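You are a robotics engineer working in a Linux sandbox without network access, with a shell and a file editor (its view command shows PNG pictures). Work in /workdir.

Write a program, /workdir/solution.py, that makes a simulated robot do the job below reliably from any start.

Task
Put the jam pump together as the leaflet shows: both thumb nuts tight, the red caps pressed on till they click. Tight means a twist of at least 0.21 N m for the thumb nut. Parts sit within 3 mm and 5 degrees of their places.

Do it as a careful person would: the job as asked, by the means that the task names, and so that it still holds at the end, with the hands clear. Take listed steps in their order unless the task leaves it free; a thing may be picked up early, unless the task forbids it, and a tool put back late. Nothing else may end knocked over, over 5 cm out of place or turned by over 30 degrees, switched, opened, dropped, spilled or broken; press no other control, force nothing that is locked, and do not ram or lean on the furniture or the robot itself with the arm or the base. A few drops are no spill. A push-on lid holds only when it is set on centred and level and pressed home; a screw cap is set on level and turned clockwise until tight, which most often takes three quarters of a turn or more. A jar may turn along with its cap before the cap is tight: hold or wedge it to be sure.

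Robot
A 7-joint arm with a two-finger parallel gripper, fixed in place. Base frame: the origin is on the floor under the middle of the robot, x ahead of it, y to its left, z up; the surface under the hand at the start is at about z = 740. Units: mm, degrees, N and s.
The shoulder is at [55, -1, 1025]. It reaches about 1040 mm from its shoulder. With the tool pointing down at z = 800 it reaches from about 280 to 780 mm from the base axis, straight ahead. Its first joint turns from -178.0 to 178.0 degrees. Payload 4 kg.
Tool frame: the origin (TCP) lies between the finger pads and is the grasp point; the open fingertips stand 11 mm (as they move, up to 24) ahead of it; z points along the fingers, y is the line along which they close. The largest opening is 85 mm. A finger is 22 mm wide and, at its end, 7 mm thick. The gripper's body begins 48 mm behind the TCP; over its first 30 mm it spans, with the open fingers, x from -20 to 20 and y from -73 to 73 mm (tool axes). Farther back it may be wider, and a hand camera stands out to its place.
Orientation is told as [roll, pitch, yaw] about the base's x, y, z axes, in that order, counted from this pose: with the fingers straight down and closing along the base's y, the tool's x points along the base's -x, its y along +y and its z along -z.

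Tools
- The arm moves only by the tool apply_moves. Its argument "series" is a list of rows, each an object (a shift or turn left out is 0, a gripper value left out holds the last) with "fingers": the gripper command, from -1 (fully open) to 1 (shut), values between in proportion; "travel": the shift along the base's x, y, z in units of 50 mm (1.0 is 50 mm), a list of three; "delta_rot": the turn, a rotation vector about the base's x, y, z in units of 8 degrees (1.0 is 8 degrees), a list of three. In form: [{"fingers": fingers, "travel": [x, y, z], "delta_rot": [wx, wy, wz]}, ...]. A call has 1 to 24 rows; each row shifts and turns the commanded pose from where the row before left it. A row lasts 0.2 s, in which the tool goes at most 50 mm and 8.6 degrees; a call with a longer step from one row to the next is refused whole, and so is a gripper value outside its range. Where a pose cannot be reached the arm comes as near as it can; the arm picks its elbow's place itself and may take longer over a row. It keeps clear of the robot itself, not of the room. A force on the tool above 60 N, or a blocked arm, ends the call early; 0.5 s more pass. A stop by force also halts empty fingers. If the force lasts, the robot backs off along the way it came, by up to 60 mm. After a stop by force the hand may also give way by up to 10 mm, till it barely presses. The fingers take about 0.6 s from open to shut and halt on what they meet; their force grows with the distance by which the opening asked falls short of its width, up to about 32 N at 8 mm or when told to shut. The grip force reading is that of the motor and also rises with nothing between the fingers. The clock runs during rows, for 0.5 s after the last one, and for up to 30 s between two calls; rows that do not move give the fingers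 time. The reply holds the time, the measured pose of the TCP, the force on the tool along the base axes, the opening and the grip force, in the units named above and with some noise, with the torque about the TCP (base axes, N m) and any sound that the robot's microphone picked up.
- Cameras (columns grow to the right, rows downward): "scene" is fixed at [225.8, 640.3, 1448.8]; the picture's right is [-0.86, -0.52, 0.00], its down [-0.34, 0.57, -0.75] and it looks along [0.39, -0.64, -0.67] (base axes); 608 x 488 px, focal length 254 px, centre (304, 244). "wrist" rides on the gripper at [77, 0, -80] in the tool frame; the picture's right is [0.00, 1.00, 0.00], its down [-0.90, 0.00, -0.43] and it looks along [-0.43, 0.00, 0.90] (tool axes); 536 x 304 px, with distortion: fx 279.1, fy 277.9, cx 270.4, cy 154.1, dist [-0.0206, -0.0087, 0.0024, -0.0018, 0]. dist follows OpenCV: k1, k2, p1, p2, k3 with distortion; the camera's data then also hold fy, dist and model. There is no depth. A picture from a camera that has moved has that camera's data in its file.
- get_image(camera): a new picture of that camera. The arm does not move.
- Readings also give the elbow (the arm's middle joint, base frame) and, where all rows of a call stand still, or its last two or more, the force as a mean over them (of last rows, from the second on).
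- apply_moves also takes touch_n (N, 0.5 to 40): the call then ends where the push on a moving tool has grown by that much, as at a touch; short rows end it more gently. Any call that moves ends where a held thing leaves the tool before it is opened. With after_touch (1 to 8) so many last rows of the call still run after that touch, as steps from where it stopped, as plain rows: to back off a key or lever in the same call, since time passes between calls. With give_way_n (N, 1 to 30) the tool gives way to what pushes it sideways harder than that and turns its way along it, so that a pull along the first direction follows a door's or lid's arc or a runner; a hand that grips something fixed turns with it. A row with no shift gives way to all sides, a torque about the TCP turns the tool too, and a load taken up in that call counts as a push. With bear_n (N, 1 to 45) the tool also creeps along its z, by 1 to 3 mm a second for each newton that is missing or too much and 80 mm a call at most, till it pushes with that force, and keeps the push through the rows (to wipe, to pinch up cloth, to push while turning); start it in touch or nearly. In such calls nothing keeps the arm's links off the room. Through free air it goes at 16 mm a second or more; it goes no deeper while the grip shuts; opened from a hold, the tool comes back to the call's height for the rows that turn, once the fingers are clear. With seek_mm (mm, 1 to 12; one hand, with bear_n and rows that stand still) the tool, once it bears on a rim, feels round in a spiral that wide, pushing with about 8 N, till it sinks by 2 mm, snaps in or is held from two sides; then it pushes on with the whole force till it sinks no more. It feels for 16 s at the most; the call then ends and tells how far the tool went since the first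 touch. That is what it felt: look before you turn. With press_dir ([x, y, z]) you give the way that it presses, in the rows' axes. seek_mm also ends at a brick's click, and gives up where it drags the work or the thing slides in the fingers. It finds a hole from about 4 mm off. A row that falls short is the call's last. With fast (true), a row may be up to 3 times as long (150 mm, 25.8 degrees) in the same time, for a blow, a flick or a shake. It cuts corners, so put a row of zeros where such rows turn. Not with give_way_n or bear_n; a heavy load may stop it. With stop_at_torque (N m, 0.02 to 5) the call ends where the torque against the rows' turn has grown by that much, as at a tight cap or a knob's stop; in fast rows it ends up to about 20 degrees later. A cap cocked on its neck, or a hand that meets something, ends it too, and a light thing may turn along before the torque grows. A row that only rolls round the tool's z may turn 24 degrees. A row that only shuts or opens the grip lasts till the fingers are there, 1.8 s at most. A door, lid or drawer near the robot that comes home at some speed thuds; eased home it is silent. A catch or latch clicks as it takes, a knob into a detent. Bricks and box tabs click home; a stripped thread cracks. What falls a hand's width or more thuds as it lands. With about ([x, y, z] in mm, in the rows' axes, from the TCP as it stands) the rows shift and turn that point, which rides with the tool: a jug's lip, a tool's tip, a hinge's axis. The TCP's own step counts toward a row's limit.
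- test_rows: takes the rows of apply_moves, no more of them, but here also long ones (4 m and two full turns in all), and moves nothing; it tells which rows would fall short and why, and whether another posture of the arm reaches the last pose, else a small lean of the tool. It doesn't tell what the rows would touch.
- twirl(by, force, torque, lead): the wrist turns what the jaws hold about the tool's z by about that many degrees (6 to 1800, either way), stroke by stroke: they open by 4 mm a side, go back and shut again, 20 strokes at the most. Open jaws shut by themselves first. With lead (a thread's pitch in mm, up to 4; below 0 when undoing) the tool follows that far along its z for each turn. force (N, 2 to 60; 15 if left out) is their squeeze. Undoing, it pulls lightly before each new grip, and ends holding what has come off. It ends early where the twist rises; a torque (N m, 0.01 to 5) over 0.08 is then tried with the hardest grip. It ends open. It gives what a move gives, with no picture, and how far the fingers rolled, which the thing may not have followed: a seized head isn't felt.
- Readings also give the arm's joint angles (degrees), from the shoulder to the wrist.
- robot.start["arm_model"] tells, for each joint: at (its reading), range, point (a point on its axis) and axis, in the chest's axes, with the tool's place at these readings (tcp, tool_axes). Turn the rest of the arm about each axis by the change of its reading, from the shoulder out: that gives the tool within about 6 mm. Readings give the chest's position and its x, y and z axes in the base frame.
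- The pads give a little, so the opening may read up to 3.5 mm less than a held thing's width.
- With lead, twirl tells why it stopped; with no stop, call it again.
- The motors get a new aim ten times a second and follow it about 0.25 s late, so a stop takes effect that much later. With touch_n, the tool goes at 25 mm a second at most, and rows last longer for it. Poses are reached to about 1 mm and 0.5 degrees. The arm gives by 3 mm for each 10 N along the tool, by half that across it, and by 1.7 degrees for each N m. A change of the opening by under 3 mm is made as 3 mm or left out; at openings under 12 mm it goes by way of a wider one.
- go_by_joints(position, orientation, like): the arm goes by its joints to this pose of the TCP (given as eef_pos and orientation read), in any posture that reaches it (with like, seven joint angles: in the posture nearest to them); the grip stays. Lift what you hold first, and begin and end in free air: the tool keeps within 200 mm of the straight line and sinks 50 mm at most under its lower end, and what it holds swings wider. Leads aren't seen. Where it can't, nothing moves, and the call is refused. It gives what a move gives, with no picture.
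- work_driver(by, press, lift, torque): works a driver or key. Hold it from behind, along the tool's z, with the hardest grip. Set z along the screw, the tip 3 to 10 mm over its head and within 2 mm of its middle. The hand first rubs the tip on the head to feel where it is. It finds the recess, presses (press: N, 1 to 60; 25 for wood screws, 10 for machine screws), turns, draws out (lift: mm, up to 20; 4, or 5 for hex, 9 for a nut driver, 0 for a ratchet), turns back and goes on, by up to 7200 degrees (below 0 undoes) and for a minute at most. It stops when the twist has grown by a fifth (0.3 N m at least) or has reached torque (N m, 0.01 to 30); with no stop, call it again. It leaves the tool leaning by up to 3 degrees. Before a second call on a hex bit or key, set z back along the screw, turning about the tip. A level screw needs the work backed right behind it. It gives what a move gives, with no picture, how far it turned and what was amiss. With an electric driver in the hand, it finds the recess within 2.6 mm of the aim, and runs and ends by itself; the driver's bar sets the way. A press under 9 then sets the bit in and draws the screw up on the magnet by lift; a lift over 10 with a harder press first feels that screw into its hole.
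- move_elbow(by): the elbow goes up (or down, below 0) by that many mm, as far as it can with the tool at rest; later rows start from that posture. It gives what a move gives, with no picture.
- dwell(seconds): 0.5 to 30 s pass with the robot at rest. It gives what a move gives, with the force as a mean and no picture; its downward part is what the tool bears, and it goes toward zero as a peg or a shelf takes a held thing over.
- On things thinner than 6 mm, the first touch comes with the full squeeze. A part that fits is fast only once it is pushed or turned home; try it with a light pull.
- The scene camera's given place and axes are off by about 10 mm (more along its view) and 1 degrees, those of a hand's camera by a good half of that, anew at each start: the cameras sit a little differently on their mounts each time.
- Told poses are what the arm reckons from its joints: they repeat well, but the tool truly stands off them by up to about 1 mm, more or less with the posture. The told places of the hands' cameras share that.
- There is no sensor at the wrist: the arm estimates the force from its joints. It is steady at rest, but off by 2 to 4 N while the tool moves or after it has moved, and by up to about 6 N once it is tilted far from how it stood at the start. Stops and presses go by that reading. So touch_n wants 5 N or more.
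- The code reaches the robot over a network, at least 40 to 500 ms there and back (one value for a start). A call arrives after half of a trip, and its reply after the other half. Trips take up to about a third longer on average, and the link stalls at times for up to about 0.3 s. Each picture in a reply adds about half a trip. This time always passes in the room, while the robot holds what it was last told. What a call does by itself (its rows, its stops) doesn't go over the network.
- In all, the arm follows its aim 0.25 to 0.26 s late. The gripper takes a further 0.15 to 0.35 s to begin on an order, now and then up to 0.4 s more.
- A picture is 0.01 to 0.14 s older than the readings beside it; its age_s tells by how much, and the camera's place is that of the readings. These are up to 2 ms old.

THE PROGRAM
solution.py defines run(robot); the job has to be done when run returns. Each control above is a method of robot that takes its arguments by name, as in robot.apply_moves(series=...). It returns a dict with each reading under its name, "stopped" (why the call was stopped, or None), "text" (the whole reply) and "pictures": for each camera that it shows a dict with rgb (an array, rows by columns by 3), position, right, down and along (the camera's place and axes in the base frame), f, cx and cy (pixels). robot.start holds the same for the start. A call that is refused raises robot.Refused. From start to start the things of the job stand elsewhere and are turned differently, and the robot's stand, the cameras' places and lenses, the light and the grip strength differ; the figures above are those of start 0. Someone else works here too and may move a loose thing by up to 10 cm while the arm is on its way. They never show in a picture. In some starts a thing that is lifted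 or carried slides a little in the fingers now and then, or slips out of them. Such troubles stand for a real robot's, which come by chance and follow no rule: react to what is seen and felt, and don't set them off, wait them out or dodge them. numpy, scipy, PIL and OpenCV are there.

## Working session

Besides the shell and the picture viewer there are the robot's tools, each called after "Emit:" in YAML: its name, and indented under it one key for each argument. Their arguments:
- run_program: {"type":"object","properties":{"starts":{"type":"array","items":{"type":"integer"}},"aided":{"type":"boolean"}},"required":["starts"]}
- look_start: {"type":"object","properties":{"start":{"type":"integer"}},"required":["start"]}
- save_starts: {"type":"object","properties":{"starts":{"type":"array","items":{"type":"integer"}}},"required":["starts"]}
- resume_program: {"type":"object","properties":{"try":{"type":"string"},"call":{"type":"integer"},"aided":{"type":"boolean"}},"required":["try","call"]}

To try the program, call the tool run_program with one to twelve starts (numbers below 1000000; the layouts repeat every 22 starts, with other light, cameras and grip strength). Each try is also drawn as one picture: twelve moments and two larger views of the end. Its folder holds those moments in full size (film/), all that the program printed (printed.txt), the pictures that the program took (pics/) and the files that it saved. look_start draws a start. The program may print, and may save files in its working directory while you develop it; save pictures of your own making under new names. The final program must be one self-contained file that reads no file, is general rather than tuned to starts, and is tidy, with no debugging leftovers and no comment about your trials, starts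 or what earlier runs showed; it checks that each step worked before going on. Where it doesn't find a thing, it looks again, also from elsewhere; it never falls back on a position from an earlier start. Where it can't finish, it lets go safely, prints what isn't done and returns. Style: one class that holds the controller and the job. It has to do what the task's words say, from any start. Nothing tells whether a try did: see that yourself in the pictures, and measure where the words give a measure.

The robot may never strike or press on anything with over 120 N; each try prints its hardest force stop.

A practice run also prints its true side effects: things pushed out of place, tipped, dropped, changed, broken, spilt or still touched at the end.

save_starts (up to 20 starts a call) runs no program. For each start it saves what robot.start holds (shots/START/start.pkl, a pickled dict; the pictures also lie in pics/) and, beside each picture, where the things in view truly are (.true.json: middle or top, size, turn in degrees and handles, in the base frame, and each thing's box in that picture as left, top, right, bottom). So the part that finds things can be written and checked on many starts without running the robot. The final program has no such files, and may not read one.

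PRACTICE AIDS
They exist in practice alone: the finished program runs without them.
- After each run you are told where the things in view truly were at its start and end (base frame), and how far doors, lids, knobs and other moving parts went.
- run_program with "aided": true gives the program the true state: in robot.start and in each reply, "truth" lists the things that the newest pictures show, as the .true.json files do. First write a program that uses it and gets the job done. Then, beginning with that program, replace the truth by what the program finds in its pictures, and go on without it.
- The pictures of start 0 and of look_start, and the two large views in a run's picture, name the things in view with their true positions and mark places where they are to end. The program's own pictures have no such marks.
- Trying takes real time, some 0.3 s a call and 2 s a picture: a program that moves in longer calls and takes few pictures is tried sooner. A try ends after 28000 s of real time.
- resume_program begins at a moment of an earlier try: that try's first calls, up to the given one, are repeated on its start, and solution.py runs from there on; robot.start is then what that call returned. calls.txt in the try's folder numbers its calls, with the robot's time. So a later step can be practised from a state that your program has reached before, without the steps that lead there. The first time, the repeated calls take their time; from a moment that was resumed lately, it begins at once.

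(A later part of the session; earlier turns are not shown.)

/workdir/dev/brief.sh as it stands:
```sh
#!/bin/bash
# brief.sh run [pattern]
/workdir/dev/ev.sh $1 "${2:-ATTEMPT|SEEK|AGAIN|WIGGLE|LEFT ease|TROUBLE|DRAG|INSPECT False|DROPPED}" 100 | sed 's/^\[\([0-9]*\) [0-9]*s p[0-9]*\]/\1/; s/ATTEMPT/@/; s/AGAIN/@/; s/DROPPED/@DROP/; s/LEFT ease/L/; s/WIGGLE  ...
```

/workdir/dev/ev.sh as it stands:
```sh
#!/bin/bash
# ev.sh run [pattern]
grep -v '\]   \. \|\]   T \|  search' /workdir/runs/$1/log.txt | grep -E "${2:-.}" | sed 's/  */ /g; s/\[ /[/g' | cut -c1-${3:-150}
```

Emit:
run_program:
  starts: [100,101,102,103,104,105,106,107,108,109,110,111]

```text
start 100: the program ran to its end; ended at 1085 s after 625 calls; force stops 0; side effects: none; picture: runs/022_start100/film.png
truly, at the start (base frame, mm): seat plate middle [618.0, 119.0, 759.0], turned -90.0 degrees; clamp plate middle [706.0, 119.0, 759.0], turned -90.0 degrees; yoke bar middle [467.0, -107.0, 752.0], turned -48.0 degrees; check valve middle [586.0, 386.0, 760.0], turned -157.0 degrees; cylinder middle [486.0, 466.0, 775.0], turned -59.0 degrees; piston middle [631.0, 410.0, 802.0], turned -90.0 degrees; check valve middle [691.0, 305.0, 754.0], turned 120.0 degrees; cylinder middle [364.0, 196.0, 775.0], turned 40.0 degrees; piston middle [631.0, 350.0, 802.0], turned -90.0 degrees; check valve middle [543.0, 330.0, 760.0], turned 89.0 degrees; cylinder middle [383.0, 296.0, 775.0], turned -133.0 degrees; piston middle [631.0, 290.0, 802.0], turned -90.0 degrees; rod cap middle [372.0, 62.0, 748.0], turned -37.0 degrees; rod cap middle [401.0, -265.0, 748.0], turned 143.0 degrees; rod cap middle [489.0, -207.0, 754.0], turned 39.0 degrees; thumb nut middle [753.0, -121.0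, 750.0], turned -34.0 degrees
truly, at the end (base frame, mm): seat plate middle [525.0, 100.0, 791.0], turned -90.0 degrees; clamp plate middle [526.0, 100.0, 861.0], turned -90.0 degrees; yoke bar middle [526.0, 100.0, 896.0], turned -90.0 degrees; cylinder middle [526.0, 49.0, 821.0], turned -119.0 degrees; cylinder middle [525.0, 150.0, 821.0], turned -20.0 degrees; cylinder middle [526.0, 101.0, 821.0], turned 152.0 degrees; rod cap middle [526.0, 150.0, 911.0], turned -37.0 degrees; rod cap middle [526.0, 50.0, 911.0], turned -172.0 degrees; rod cap middle [526.0, 101.0, 911.0], turned 84.0 degrees; thumb nut middle [525.0, 2.0, 876.0], turned -53.0 degrees; thumb nut middle [525.0, 198.0, 876.0], turned 171.0 degrees; plate rest middle [663.0, 119.0, 747.0], turned -90.0 degrees; parts board middle [553.0, -163.0, 743.0], turned -99.0 degrees; leaflet middle [866.0, 182.0, 873.0], turned -90.0 degrees; peg board middle [565.0, 350.0, 752.0], turned -90.0 degrees
The jam pump is together, the nuts are tight and the caps have clicked.
real 1625 cpu 108 pics 133 {'go_by_joints': 23, 'apply_moves': 1156, 'get_image': 151} 15:31:57

start 101: the program ran to its end; ended at 1168 s after 653 calls; force stops 0; side effects: none; picture: runs/022_start101/film.png
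truly, at the start (base frame, mm): seat plate middle [626.0, 150.0, 759.0], turned -90.0 degrees; clamp plate middle [714.0, 150.0, 759.0], turned -90.0 degrees; yoke bar middle [751.0, -160.0, 749.0], turned -20.0 degrees; check valve middle [516.0, 533.0, 754.0], turned 82.0 degrees; cylinder middle [412.0, 468.0, 781.0], turned 126.0 degrees; piston middle [549.0, 469.0, 802.0], turned -89.0 degrees; check valve middle [699.0, 346.0, 754.0], turned 27.0 degrees; cylinder middle [348.0, 115.0, 775.0], turned 165.0 degrees; piston middle [550.0, 409.0, 802.0], turned -89.0 degrees; check valve middle [571.0, 259.0, 754.0], turned -25.0 degrees; cylinder middle [422.0, 205.0, 775.0], turned -16.0 degrees; piston middle [551.0, 349.0, 802.0], turned -89.0 degrees; rod cap middle [674.0, -37.0, 754.0], turned 137.0 degrees; rod cap middle [394.0, -105.0, 748.0], turned 104.0 degrees; rod cap middle [543.0, -227.0, 748.0], turned 167.0 degrees; thumb nut middle [410.0, 60.0, 750.0], turned -157.0 degrees
truly, at the end (base frame, mm): seat plate middle [525.0, 150.0, 791.0], turned -90.0 degrees; clamp plate middle [525.0, 150.0, 861.0], turned -90.0 degrees; yoke bar middle [525.0, 151.0, 896.0], turned 90.0 degrees; cylinder middle [526.0, 100.0, 821.0], turned 103.0 degrees; cylinder middle [526.0, 151.0, 821.0], turned 165.0 degrees; cylinder middle [526.0, 200.0, 821.0], turned -16.0 degrees; rod cap middle [526.0, 151.0, 911.0], turned 153.0 degrees; rod cap middle [526.0, 201.0, 912.0], turned 145.0 degrees; rod cap middle [525.0, 101.0, 911.0], turned -162.0 degrees; thumb nut middle [525.0, 248.0, 876.0], turned -170.0 degrees; thumb nut middle [525.0, 52.0, 876.0], turned -163.0 degrees; plate rest middle [670.0, 150.0, 747.0], turned -90.0 degrees; parts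 board middle [607.0, -102.0, 743.0], turned -95.0 degrees; leaflet middle [863.0, 191.0, 873.0], turned -89.0 degrees; peg board middle [484.0, 406.0, 752.0], turned -88.0 degrees
cylinder: the part slipped out of the fingers
The jam pump is together, the nuts are tight and the caps have clicked.
real 1772 cpu 145 pics 140 {'go_by_joints': 24, 'apply_moves': 1233, 'get_image': 156} 15:31:57

start 102: the program ran to its end; ended at 1381 s after 662 calls; force stops 0; side effects: none; picture: runs/022_start102/film.png
truly, at the start (base frame, mm): seat plate middle [120.0, -632.0, 759.0], turned 177.0 degrees; clamp plate middle [116.0, -720.0, 759.0], turned 177.0 degrees; yoke bar middle [-243.0, -516.0, 746.0], turned -126.0 degrees; check valve middle [366.0, -402.0, 754.0], turned 138.0 degrees; cylinder middle [423.0, -539.0, 781.0], turned 96.0 degrees; piston middle [460.0, -631.0, 802.0], turned -180.0 degrees; check valve middle [506.0, -370.0, 754.0], turned 106.0 degrees; cylinder middle [297.0, -726.0, 775.0], turned 87.0 degrees; piston middle [400.0, -631.0, 802.0], turned -180.0 degrees; check valve middle [534.0, -571.0, 754.0], turned 77.0 degrees; cylinder middle [422.0, -706.0, 775.0], turned -173.0 degrees; piston middle [340.0, -631.0, 802.0], turned -180.0 degrees; rod cap middle [-26.0, -492.0, 754.0], turned 50.0 degrees; rod cap middle [-196.0, -680.0, 748.0], turned -161.0 degrees; thumb nut middle [112.0, -328.0, 750.0], turned 29.0 degrees; thumb nut middle [176.0, -382.0, 750.0], turned 25.0 degrees
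truly, at the end (base frame, mm): seat plate middle [150.0, -525.0, 791.0], turned 180.0 degrees; clamp plate middle [150.0, -526.0, 861.0], turned 180.0 degrees; yoke bar middle [150.0, -526.0, 896.0], turned 0.0 degrees; cylinder middle [150.0, -525.0, 821.0], turned 126.0 degrees; cylinder middle [200.0, -526.0, 821.0], turned 102.0 degrees; cylinder middle [100.0, -525.0, 821.0], turned -129.0 degrees; rod cap middle [200.0, -526.0, 911.0], turned -68.0 degrees; rod cap middle [150.0, -526.0, 911.0], turned 65.0 degrees; rod cap middle [100.0, -525.0, 911.0], turned -131.0 degrees; thumb nut middle [52.0, -525.0, 876.0], turned -17.0 degrees; thumb nut middle [248.0, -525.0, 876.0], turned 10.0 degrees; plate rest middle [118.0, -676.0, 747.0], turned 177.0 degrees; parts board middle [-100.0, -565.0, 743.0], turned -180.0 degrees; leaflet middle [150.0, -874.0, 873.0], turned -180.0 degrees; peg board middle [400.0, -565.0, 752.0], turned 180.0 degrees
The jam pump is together, the nuts are tight and the caps have clicked.
real 1998 cpu 110 pics 138 {'go_by_joints': 21, 'apply_moves': 1518, 'get_image': 202} 15:30:45

start 103: the program ran to its end; ended at 1159 s after 635 calls; force stops 0; side effects: none; picture: runs/022_start103/film.png
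truly, at the start (base frame, mm): seat plate middle [441.0, -513.0, 759.0], turned -139.0 degrees; clamp plate middle [499.0, -579.0, 759.0], turned -139.0 degrees; yoke bar middle [322.0, -732.0, 751.0], turned -169.0 degrees; check valve middle [720.0, -242.0, 754.0], turned 108.0 degrees; cylinder middle [654.0, -200.0, 757.0], turned 136.0 degrees; piston middle [666.0, -311.0, 802.0], turned -134.0 degrees; check valve middle [292.0, -226.0, 754.0], turned -164.0 degrees; cylinder middle [535.0, -352.0, 781.0], turned 45.0 degrees; piston middle [624.0, -354.0, 802.0], turned -134.0 degrees; check valve middle [690.0, -414.0, 754.0], turned -134.0 degrees; cylinder middle [599.0, -127.0, 775.0], turned 91.0 degrees; piston middle [582.0, -398.0, 802.0], turned -134.0 degrees; rod cap middle [79.0, -589.0, 748.0], turned -47.0 degrees; rod cap middle [346.0, -631.0, 748.0], turned -75.0 degrees; rod cap middle [314.0, -321.0, 748.0], turned -168.0 degrees; thumb nut middle [305.0, -405.0, 750.0], turned -39.0 degrees
truly, at the end (base frame, mm): seat plate middle [371.0, -443.0, 791.0], turned -135.0 degrees; clamp plate middle [372.0, -442.0, 861.0], turned -135.0 degrees; yoke bar middle [371.0, -443.0, 896.0], turned -135.0 degrees; cylinder middle [335.0, -479.0, 821.0], turned -29.0 degrees; cylinder middle [407.0, -407.0, 821.0], turned 15.0 degrees; cylinder middle [371.0, -442.0, 821.0], turned 76.0 degrees; rod cap middle [336.0, -478.0, 911.0], turned -17.0 degrees; rod cap middle [371.0, -442.0, 911.0], turned -60.0 degrees; rod cap middle [407.0, -407.0, 911.0], turned -169.0 degrees; thumb nut middle [441.0, -373.0, 876.0], turned -41.0 degrees; thumb nut middle [302.0, -511.0, 876.0], turned -21.0 degrees; plate rest middle [470.0, -546.0, 747.0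], turned -139.0 degrees; parts board middle [223.0, -681.0, 743.0], turned -123.0 degrees; leaflet middle [618.0, -689.0, 873.0], turned -135.0 degrees; peg board middle [576.0, -309.0, 752.0], turned -134.0 degrees
The jam pump is together, the nuts are tight and the caps have clicked.
real 1819 cpu 123 pics 133 {'go_by_joints': 22, 'apply_moves': 1336, 'get_image': 156} 15:30:45

start 104: the program ran to its end; ended at 1097 s after 661 calls; force stops 0; side effects: none; picture: runs/022_start104/film.png
truly, at the start (base frame, mm): seat plate middle [622.0, 53.0, 759.0], turned -92.0 degrees; clamp plate middle [710.0, 51.0, 759.0], turned -92.0 degrees; yoke bar middle [734.0, -164.0, 746.0], turned -95.0 degrees; check valve middle [717.0, 360.0, 754.0], turned -61.0 degrees; cylinder middle [369.0, 18.0, 775.0], turned 3.0 degrees; piston middle [612.0, 363.0, 802.0], turned -89.0 degrees; check valve middle [678.0, 262.0, 754.0], turned 106.0 degrees; cylinder middle [554.0, 438.0, 775.0], turned -83.0 degrees; piston middle [613.0, 303.0, 802.0], turned -89.0 degrees; check valve middle [416.0, 81.0, 754.0], turned 71.0 degrees; cylinder middle [404.0, 415.0, 775.0], turned 48.0 degrees; piston middle [614.0, 243.0, 802.0], turned -89.0 degrees; rod cap middle [415.0, -108.0, 748.0], turned -174.0 degrees; rod cap middle [517.0, -172.0, 754.0], turned 148.0 degrees; rod cap middle [587.0, -349.0, 748.0], turned 25.0 degrees; thumb nut middle [399.0, -62.0, 750.0], turned 27.0 degrees
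truly, at the end (base frame, mm): seat plate middle [525.0, 51.0, 791.0], turned -90.0 degrees; clamp plate middle [526.0, 50.0, 861.0], turned -90.0 degrees; yoke bar middle [526.0, 51.0, 896.0], turned -90.0 degrees; cylinder middle [526.0, 101.0, 821.0], turned -102.0 degrees; cylinder middle [525.0, 0.0, 821.0], turned -98.0 degrees; cylinder middle [525.0, 51.0, 821.0], turned 1.0 degrees; rod cap middle [526.0, 101.0, 912.0], turned -144.0 degrees; rod cap middle [526.0, 51.0, 911.0], turned 178.0 degrees; rod cap middle [526.0, 0.0, 912.0], turned 55.0 degrees; thumb nut middle [525.0, 148.0, 876.0], turned 64.0 degrees; thumb nut middle [525.0, -48.0, 876.0], turned -134.0 degrees; plate rest middle [666.0, 52.0, 747.0], turned -92.0 degrees; parts board middle [565.0, -200.0, 743.0], turned -90.0 degrees; leaflet middle [874.0, 50.0, 873.0], turned -90.0 degrees; peg board middle [547.0, 302.0, 752.0], turned -89.0 degrees
cylinder: the part slipped out of the fingers
The jam pump is together, the nuts are tight and the caps have clicked.
real 1632 cpu 112 pics 140 {'go_by_joints': 14, 'apply_moves': 1186, 'get_image': 152} 15:31:55

start 105: the program ran to its end; ended at 1179 s after 661 calls; force stops 0; side effects: none; picture: runs/022_start105/film.png
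truly, at the start (base frame, mm): seat plate middle [690.0, -115.0, 759.0], turned -92.0 degrees; clamp plate middle [770.0, -108.0, 759.0], turned -86.0 degrees; yoke bar middle [612.0, -414.0, 751.0], turned -88.0 degrees; check valve middle [669.0, 277.0, 754.0], turned 24.0 degrees; cylinder middle [481.0, 132.0, 775.0], turned -127.0 degrees; piston middle [681.0, 210.0, 802.0], turned -90.0 degrees; check valve middle [542.0, 286.0, 754.0], turned -103.0 degrees; cylinder middle [650.0, 15.0, 757.0], turned -2.0 degrees; piston middle [681.0, 150.0, 802.0], turned -90.0 degrees; check valve middle [845.0, 203.0, 754.0], turned 44.0 degrees; cylinder middle [407.0, 10.0, 775.0], turned 136.0 degrees; piston middle [681.0, 90.0, 802.0], turned -90.0 degrees; rod cap middle [468.0, -117.0, 748.0], turned 130.0 degrees; rod cap middle [484.0, -205.0, 748.0], turned -163.0 degrees; rod cap middle [788.0, -393.0, 748.0], turned -42.0 degrees; thumb nut middle [683.0, -265.0, 750.0], turned 118.0 degrees
truly, at the end (base frame, mm): seat plate middle [575.0, -100.0, 791.0], turned -90.0 degrees; clamp plate middle [575.0, -101.0, 861.0], turned -90.0 degrees; yoke bar middle [575.0, -100.0, 896.0], turned -90.0 degrees; cylinder middle [575.0, -150.0, 821.0], turned -110.0 degrees; cylinder middle [574.0, -99.0, 821.0], turned -60.0 degrees; cylinder middle [577.0, -50.0, 821.0], turned 136.0 degrees; rod cap middle [576.0, -50.0, 911.0], turned -140.0 degrees; rod cap middle [575.0, -100.0, 911.0], turned -146.0 degrees; rod cap middle [575.0, -150.0, 911.0], turned -10.0 degrees; thumb nut middle [575.0, -198.0, 876.0], turned 79.0 degrees; thumb nut middle [575.0, -2.0, 876.0], turned -163.0 degrees; plate rest middle [726.0, -111.0, 747.0], turned -86.0 degrees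; parts board middle [508.0, -336.0, 743.0], turned -85.0 degrees; leaflet middle [924.0, -100.0, 873.0], turned -90.0 degrees; peg board middle [615.0, 150.0, 752.0], turned -90.0 degrees
The jam pump is together, the nuts are tight and the caps have clicked.
real 1899 cpu 127 pics 135 {'go_by_joints': 23, 'apply_moves': 1378, 'get_image': 161} 15:30:45

start 106: the program ran to its end; ended at 1288 s after 676 calls; force stops 0; side effects: none; picture: runs/022_start106/film.png
truly, at the start (base frame, mm): seat plate middle [626.0, 0.0, 759.0], turned -90.0 degrees; clamp plate middle [714.0, 0.0, 759.0], turned -90.0 degrees; yoke bar middle [686.0, -204.0, 752.0], turned 137.0 degrees; check valve middle [526.0, 398.0, 754.0], turned -119.0 degrees; cylinder middle [589.0, 171.0, 764.0], turned -17.0 degrees; piston middle [631.0, 310.0, 802.0], turned -90.0 degrees; check valve middle [578.0, 374.0, 754.0], turned -107.0 degrees; cylinder middle [387.0, 268.0, 775.0], turned 141.0 degrees; piston middle [631.0, 250.0, 802.0], turned -90.0 degrees; check valve middle [714.0, 315.0, 754.0], turned -13.0 degrees; cylinder middle [426.0, 123.0, 757.0], turned 86.0 degrees; piston middle [633.0, 191.0, 802.0], turned -87.0 degrees; rod cap middle [463.0, -314.0, 748.0], turned 158.0 degrees; rod cap middle [375.0, -51.0, 748.0], turned 43.0 degrees; thumb nut middle [493.0, -201.0, 753.0], turned 31.0 degrees; thumb nut middle [703.0, -352.0, 750.0], turned -137.0 degrees
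truly, at the end (base frame, mm): seat plate middle [526.0, 1.0, 791.0], turned -90.0 degrees; clamp plate middle [526.0, 0.0, 861.0], turned -90.0 degrees; yoke bar middle [526.0, 0.0, 896.0], turned 90.0 degrees; cylinder middle [525.0, 0.0, 821.0], turned 99.0 degrees; cylinder middle [526.0, -50.0, 821.0], turned 97.0 degrees; cylinder middle [525.0, 50.0, 821.0], turned 105.0 degrees; rod cap middle [525.0, 0.0, 911.0], turned -57.0 degrees; rod cap middle [526.0, 50.0, 911.0], turned 59.0 degrees; rod cap middle [526.0, -50.0, 911.0], turned -145.0 degrees; thumb nut middle [525.0, 98.0, 876.0], turned -52.0 degrees; thumb nut middle [525.0, -98.0, 876.0], turned -144.0 degrees; plate rest middle [670.0, 0.0, 747.0], turned -90.0 degrees; parts board middle [597.0, -269.0, 743.0], turned -80.0 degrees; leaflet middle [866.0, -66.0, 873.0], turned -89.0 degrees; peg board middle [565.0, 250.0, 752.0], turned -90.0 degrees
clamp plate: the part slipped out of the fingers
The jam pump is together, the nuts are tight and the caps have clicked.
real 1936 cpu 167 pics 147 {'go_by_joints': 26, 'apply_moves': 1339, 'get_image': 174} 15:31:21

start 107: the program ran to its end; ended at 1553 s after 867 calls; force stops 0; side effects: none; picture: runs/022_start107/film.png
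truly, at the start (base frame, mm): seat plate middle [407.0, -549.0, 759.0], turned -135.0 degrees; clamp plate middle [470.0, -611.0, 759.0], turned -135.0 degrees; yoke bar middle [99.0, -830.0, 746.0], turned 166.0 degrees; check valve middle [284.0, -303.0, 754.0], turned -14.0 degrees; cylinder middle [588.0, -457.0, 775.0], turned 80.0 degrees; piston middle [622.0, -320.0, 802.0], turned -149.0 degrees; check valve middle [542.0, -238.0, 760.0], turned 44.0 degrees; cylinder middle [631.0, -187.0, 757.0], turned 121.0 degrees; piston middle [570.0, -351.0, 802.0], turned -149.0 degrees; check valve middle [635.0, -408.0, 754.0], turned -119.0 degrees; cylinder middle [715.0, -442.0, 775.0], turned -49.0 degrees; piston middle [519.0, -382.0, 802.0], turned -149.0 degrees; rod cap middle [296.0, -599.0, 749.0], turned 45.0 degrees; rod cap middle [256.0, -487.0, 751.0], turned 87.0 degrees; rod cap middle [67.0, -666.0, 751.0], turned 170.0 degrees; thumb nut middle [88.0, -502.0, 750.0], turned -37.0 degrees
truly, at the end (base frame, mm): seat plate middle [337.0, -477.0, 791.0], turned -135.0 degrees; clamp plate middle [337.0, -478.0, 861.0], turned -135.0 degrees; yoke bar middle [337.0, -479.0, 896.0], turned -135.0 degrees; cylinder middle [373.0, -442.0, 821.0], turned 72.0 degrees; cylinder middle [336.0, -478.0, 821.0], turned -30.0 degrees; cylinder middle [301.0, -513.0, 821.0], turned 10.0 degrees; rod cap middle [336.0, -478.0, 911.0], turned 106.0 degrees; rod cap middle [372.0, -442.0, 911.0], turned -21.0 degrees; rod cap middle [301.0, -513.0, 911.0], turned -134.0 degrees; thumb nut middle [267.0, -547.0, 876.0], turned -54.0 degrees; thumb nut middle [405.0, -408.0, 876.0], turned 55.0 degrees; plate rest middle [439.0, -580.0, 747.0], turned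 -135.0 degrees; parts board middle [181.0, -713.0, 743.0], turned -139.0 degrees; leaflet middle [582.0, -724.0, 873.0], turned -135.0 degrees
check valve: the part slipped out of the fingers
cylinder: the part is no longer where it was
yoke bar: the part is not seen in its place
rod cap: the part slipped out of the fingers
rod cap: the part is not seen in its place
The jam pump is together, the nuts are tight and the caps have clicked.
real 2416 cpu 158 pics 171 {'go_by_joints': 23, 'apply_moves': 1828, 'get_image': 197} 15:31:21

start 108: the program ran to its end; ended at 1277 s after 622 calls; force stops 0; side effects: none; picture: runs/022_start108/film.png
truly, at the start (base frame, mm): seat plate middle [549.0, -407.0, 759.0], turned -135.0 degrees; clamp plate middle [611.0, -470.0, 759.0], turned -135.0 degrees; yoke bar middle [193.0, -613.0, 746.0], turned 102.0 degrees; check valve middle [635.0, -14.0, 754.0], turned 33.0 degrees; cylinder middle [498.0, -75.0, 775.0], turned -147.0 degrees; piston middle [771.0, -192.0, 802.0], turned -135.0 degrees; check valve middle [561.0, -165.0, 751.0], turned -123.0 degrees; cylinder middle [780.0, -85.0, 775.0], turned -110.0 degrees; piston middle [729.0, -234.0, 802.0], turned -135.0 degrees; check valve middle [738.0, -382.0, 754.0], turned -21.0 degrees; cylinder middle [773.0, -330.0, 775.0], turned 164.0 degrees; piston middle [687.0, -277.0, 802.0], turned -135.0 degrees; rod cap middle [458.0, -219.0, 748.0], turned 171.0 degrees; rod cap middle [428.0, -578.0, 754.0], turned -6.0 degrees; rod cap middle [308.0, -365.0, 748.0], turned 44.0 degrees; thumb nut middle [264.0, -332.0, 750.0], turned 8.0 degrees
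truly, at the end (base frame, mm): seat plate middle [478.0, -336.0, 791.0], turned -135.0 degrees; clamp plate middle [478.0, -336.0, 861.0], turned -135.0 degrees; yoke bar middle [478.0, -337.0, 896.0], turned -135.0 degrees; cylinder middle [514.0, -302.0, 821.0], turned -177.0 degrees; cylinder middle [442.0, -372.0, 821.0], turned -89.0 degrees; cylinder middle [478.0, -337.0, 821.0], turned 164.0 degrees; rod cap middle [514.0, -301.0, 911.0], turned 171.0 degrees; rod cap middle [442.0, -373.0, 911.0], turned 11.0 degrees; rod cap middle [478.0, -337.0, 911.0], turned 61.0 degrees; thumb nut middle [547.0, -267.0, 876.0], turned 0.0 degrees; thumb nut middle [408.0, -405.0, 876.0], turned -4.0 degrees; plate rest middle [580.0, -438.0, 747.0], turned -135.0 degrees; parts board middle [384.0, -591.0, 743.0], turned -144.0 degrees; leaflet middle [727.0, -576.0, 873.0], turned -135.0 degrees; peg board middle [682.0, -188.0, 752.0], turned -135.0 degrees
The jam pump is together, the nuts are tight and the caps have clicked.
real 1774 cpu 109 pics 133 {'go_by_joints': 15, 'apply_moves': 1295, 'get_image': 182} 15:31:22

start 109: the program ran to its end; ended at 1376 s after 815 calls; force stops 0; side effects: none; picture: runs/022_start109/film.png
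truly, at the start (base frame, mm): seat plate middle [681.0, 11.0, 759.0], turned -93.0 degrees; clamp plate middle [769.0, 7.0, 759.0], turned -93.0 degrees; yoke bar middle [758.0, -290.0, 750.0], turned -145.0 degrees; check valve middle [634.0, 135.0, 751.0], turned 93.0 degrees; cylinder middle [352.0, 194.0, 775.0], turned -137.0 degrees; piston middle [681.0, 310.0, 802.0], turned -90.0 degrees; check valve middle [753.0, 172.0, 754.0], turned -102.0 degrees; cylinder middle [799.0, 370.0, 775.0], turned 24.0 degrees; piston middle [681.0, 250.0, 802.0], turned -90.0 degrees; check valve middle [773.0, 296.0, 754.0], turned 57.0 degrees; cylinder middle [578.0, 185.0, 781.0], turned -123.0 degrees; piston middle [681.0, 190.0, 802.0], turned -90.0 degrees; rod cap middle [672.0, -215.0, 754.0], turned 111.0 degrees; rod cap middle [451.0, -384.0, 748.0], turned -137.0 degrees; rod cap middle [493.0, -359.0, 748.0], turned -163.0 degrees; thumb nut middle [443.0, -254.0, 750.0], turned 34.0 degrees
truly, at the end (base frame, mm): seat plate middle [575.0, 0.0, 791.0], turned -90.0 degrees; clamp plate middle [575.0, 1.0, 861.0], turned -90.0 degrees; yoke bar middle [576.0, 1.0, 896.0], turned -90.0 degrees; cylinder middle [575.0, 0.0, 821.0], turned -122.0 degrees; cylinder middle [576.0, -49.0, 821.0], turned 69.0 degrees; cylinder middle [575.0, 51.0, 821.0], turned -108.0 degrees; rod cap middle [575.0, 51.0, 911.0], turned 141.0 degrees; rod cap middle [576.0, -50.0, 912.0], turned -92.0 degrees; rod cap middle [576.0, 0.0, 911.0], turned -118.0 degrees; thumb nut middle [575.0, 98.0, 876.0], turned 23.0 degrees; thumb nut middle [575.0, -98.0, 876.0], turned -86.0 degrees; plate rest middle [725.0, 9.0, 747.0], turned -93.0 degrees; parts board middle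 [629.0, -250.0, 743.0], turned -90.0 degrees; leaflet middle [924.0, 0.0, 873.0], turned -90.0 degrees; peg board middle [615.0, 250.0, 752.0], turned -90.0 degrees
cylinder: the fingers met something on their way in
thumb nut: the part is no longer where it was
The jam pump is together, the nuts are tight and the caps have clicked.
real 2055 cpu 122 pics 151 {'go_by_joints': 24, 'apply_moves': 1565, 'get_image': 172} 15:30:45

start 110: the program ran to its end; ended at 893 s after 420 calls; force stops 0; side effects: none; picture: runs/022_start110/film.png
truly, at the start (base frame, mm): seat plate middle [484.0, -472.0, 759.0], turned -138.0 degrees; clamp plate middle [543.0, -538.0, 759.0], turned -138.0 degrees; yoke bar middle [403.0, -713.0, 746.0], turned 35.0 degrees; check valve middle [755.0, -224.0, 754.0], turned 62.0 degrees; cylinder middle [752.0, -351.0, 775.0], turned -7.0 degrees; piston middle [701.0, -262.0, 802.0], turned -135.0 degrees; check valve middle [671.0, -407.0, 754.0], turned -43.0 degrees; cylinder middle [541.0, -102.0, 775.0], turned 49.0 degrees; piston middle [658.0, -305.0, 802.0], turned -135.0 degrees; check valve middle [484.0, -51.0, 754.0], turned 106.0 degrees; cylinder middle [504.0, -270.0, 775.0], turned -74.0 degrees; piston middle [616.0, -347.0, 802.0], turned -135.0 degrees; rod cap middle [381.0, -264.0, 748.0], turned -4.0 degrees; rod cap middle [343.0, -360.0, 748.0], turned -65.0 degrees; rod cap middle [299.0, -480.0, 754.0], turned 64.0 degrees; thumb nut middle [59.0, -482.0, 750.0], turned -23.0 degrees
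truly, at the end (base frame, mm): seat plate middle [406.0, -407.0, 791.0], turned -135.0 degrees; clamp plate middle [406.0, -407.0, 861.0], turned -135.0 degrees; yoke bar middle [403.0, -713.0, 746.0], turned 35.0 degrees; cylinder middle [372.0, -443.0, 821.0], turned -96.0 degrees; piston middle [372.0, -443.0, 854.0], turned -173.0 degrees; cylinder middle [406.0, -408.0, 821.0], turned 19.0 degrees; piston middle [406.0, -408.0, 854.0], turned -166.0 degrees; cylinder middle [441.0, -372.0, 821.0], turned -103.0 degrees; piston middle [441.0, -372.0, 854.0], turned -150.0 degrees; rod cap middle [381.0, -264.0, 748.0], turned -4.0 degrees; rod cap middle [343.0, -360.0, 748.0], turned -65.0 degrees; rod cap middle [299.0, -480.0, 754.0], turned 64.0 degrees; thumb nut middle [476.0, -337.0, 877.0], turned 17.0 degrees; parts board middle [258.0, -612.0, 743.0], turned -135.0 degrees; leaflet middle [653.0, -653.0, 873.0], turned -135.0 degrees; plate rest middle [513.0, -505.0, 747.0], turned -138.0 degrees
thumb nut: the part slipped out of the fingers
Stopped: no thumb nut can be found. Not done: thumb nut, yoke bar, rod cap, rod cap, rod cap.
real 1326 cpu 123 pics 125 {'go_by_joints': 12, 'apply_moves': 818, 'get_image': 174} 15:31:55

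start 111: the program ran to its end; ended at 1285 s after 690 calls; force stops 0; side effects: none; picture: runs/022_start111/film.png
truly, at the start (base frame, mm): seat plate middle [676.0, -200.0, 759.0], turned -90.0 degrees; clamp plate middle [764.0, -200.0, 759.0], turned -90.0 degrees; yoke bar middle [799.0, -476.0, 750.0], turned 37.0 degrees; check valve middle [750.0, 94.0, 754.0], turned -101.0 degrees; cylinder middle [454.0, -171.0, 775.0], turned -155.0 degrees; piston middle [662.0, 135.0, 802.0], turned -84.0 degrees; check valve middle [451.0, -46.0, 754.0], turned -102.0 degrees; cylinder middle [758.0, -10.0, 775.0], turned -110.0 degrees; piston middle [668.0, 75.0, 802.0], turned -84.0 degrees; check valve middle [485.0, -232.0, 754.0], turned 147.0 degrees; cylinder middle [811.0, 73.0, 775.0], turned 77.0 degrees; piston middle [674.0, 16.0, 802.0], turned -84.0 degrees; rod cap middle [438.0, -501.0, 748.0], turned 43.0 degrees; rod cap middle [621.0, -551.0, 748.0], turned -135.0 degrees; rod cap middle [688.0, -337.0, 748.0], turned 0.0 degrees; thumb nut middle [394.0, -357.0, 750.0], turned -18.0 degrees
truly, at the end (base frame, mm): seat plate middle [576.0, -200.0, 791.0], turned -90.0 degrees; clamp plate middle [576.0, -200.0, 861.0], turned -90.0 degrees; yoke bar middle [576.0, -201.0, 896.0], turned -90.0 degrees; cylinder middle [576.0, -150.0, 821.0], turned -151.0 degrees; cylinder middle [575.0, -201.0, 821.0], turned -95.0 degrees; cylinder middle [576.0, -250.0, 821.0], turned -13.0 degrees; rod cap middle [576.0, -201.0, 911.0], turned 72.0 degrees; rod cap middle [576.0, -251.0, 911.0], turned -120.0 degrees; rod cap middle [576.0, -151.0, 911.0], turned 16.0 degrees; thumb nut middle [575.0, -102.0, 876.0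], turned -22.0 degrees; thumb nut middle [575.0, -298.0, 876.0], turned -46.0 degrees; plate rest middle [720.0, -200.0, 747.0], turned -90.0 degrees; parts board middle [663.0, -445.0, 743.0], turned -91.0 degrees; leaflet middle [924.0, -200.0, 873.0], turned -90.0 degrees
The jam pump is together, the nuts are tight and the caps have clicked.
real 1863 cpu 107 pics 138 {'go_by_joints': 29, 'apply_moves': 1380, 'get_image': 175} 15:31:23
```

```bash
cd /workdir; ls runs/022_start110 | head -20; dev/brief.sh 022_start110 | tail -60; wc -l src/*
```

```text
calls.txt
film
film.png
log.txt
p000.pkl
p001.pkl
p002.pkl
p003.pkl
p004.pkl
p005.pkl
p006.pkl
p007.pkl
p008.pkl
p009.pkl
p010.pkl
p011.pkl
p012.pkl
p013.pkl
p014.pkl
p015.pkl
360 thumb nut 373 TROUBLE the part slipped out of the fingers

   86 src/00_head.py
  183 src/10_geom.py
   98 src/20_hand.py
  380 src/30_image.py
  290 src/40_motion.py
  274 src/50_survey.py
  237 src/60_handle.py
  204 src/70_job.py
 1752 total
```

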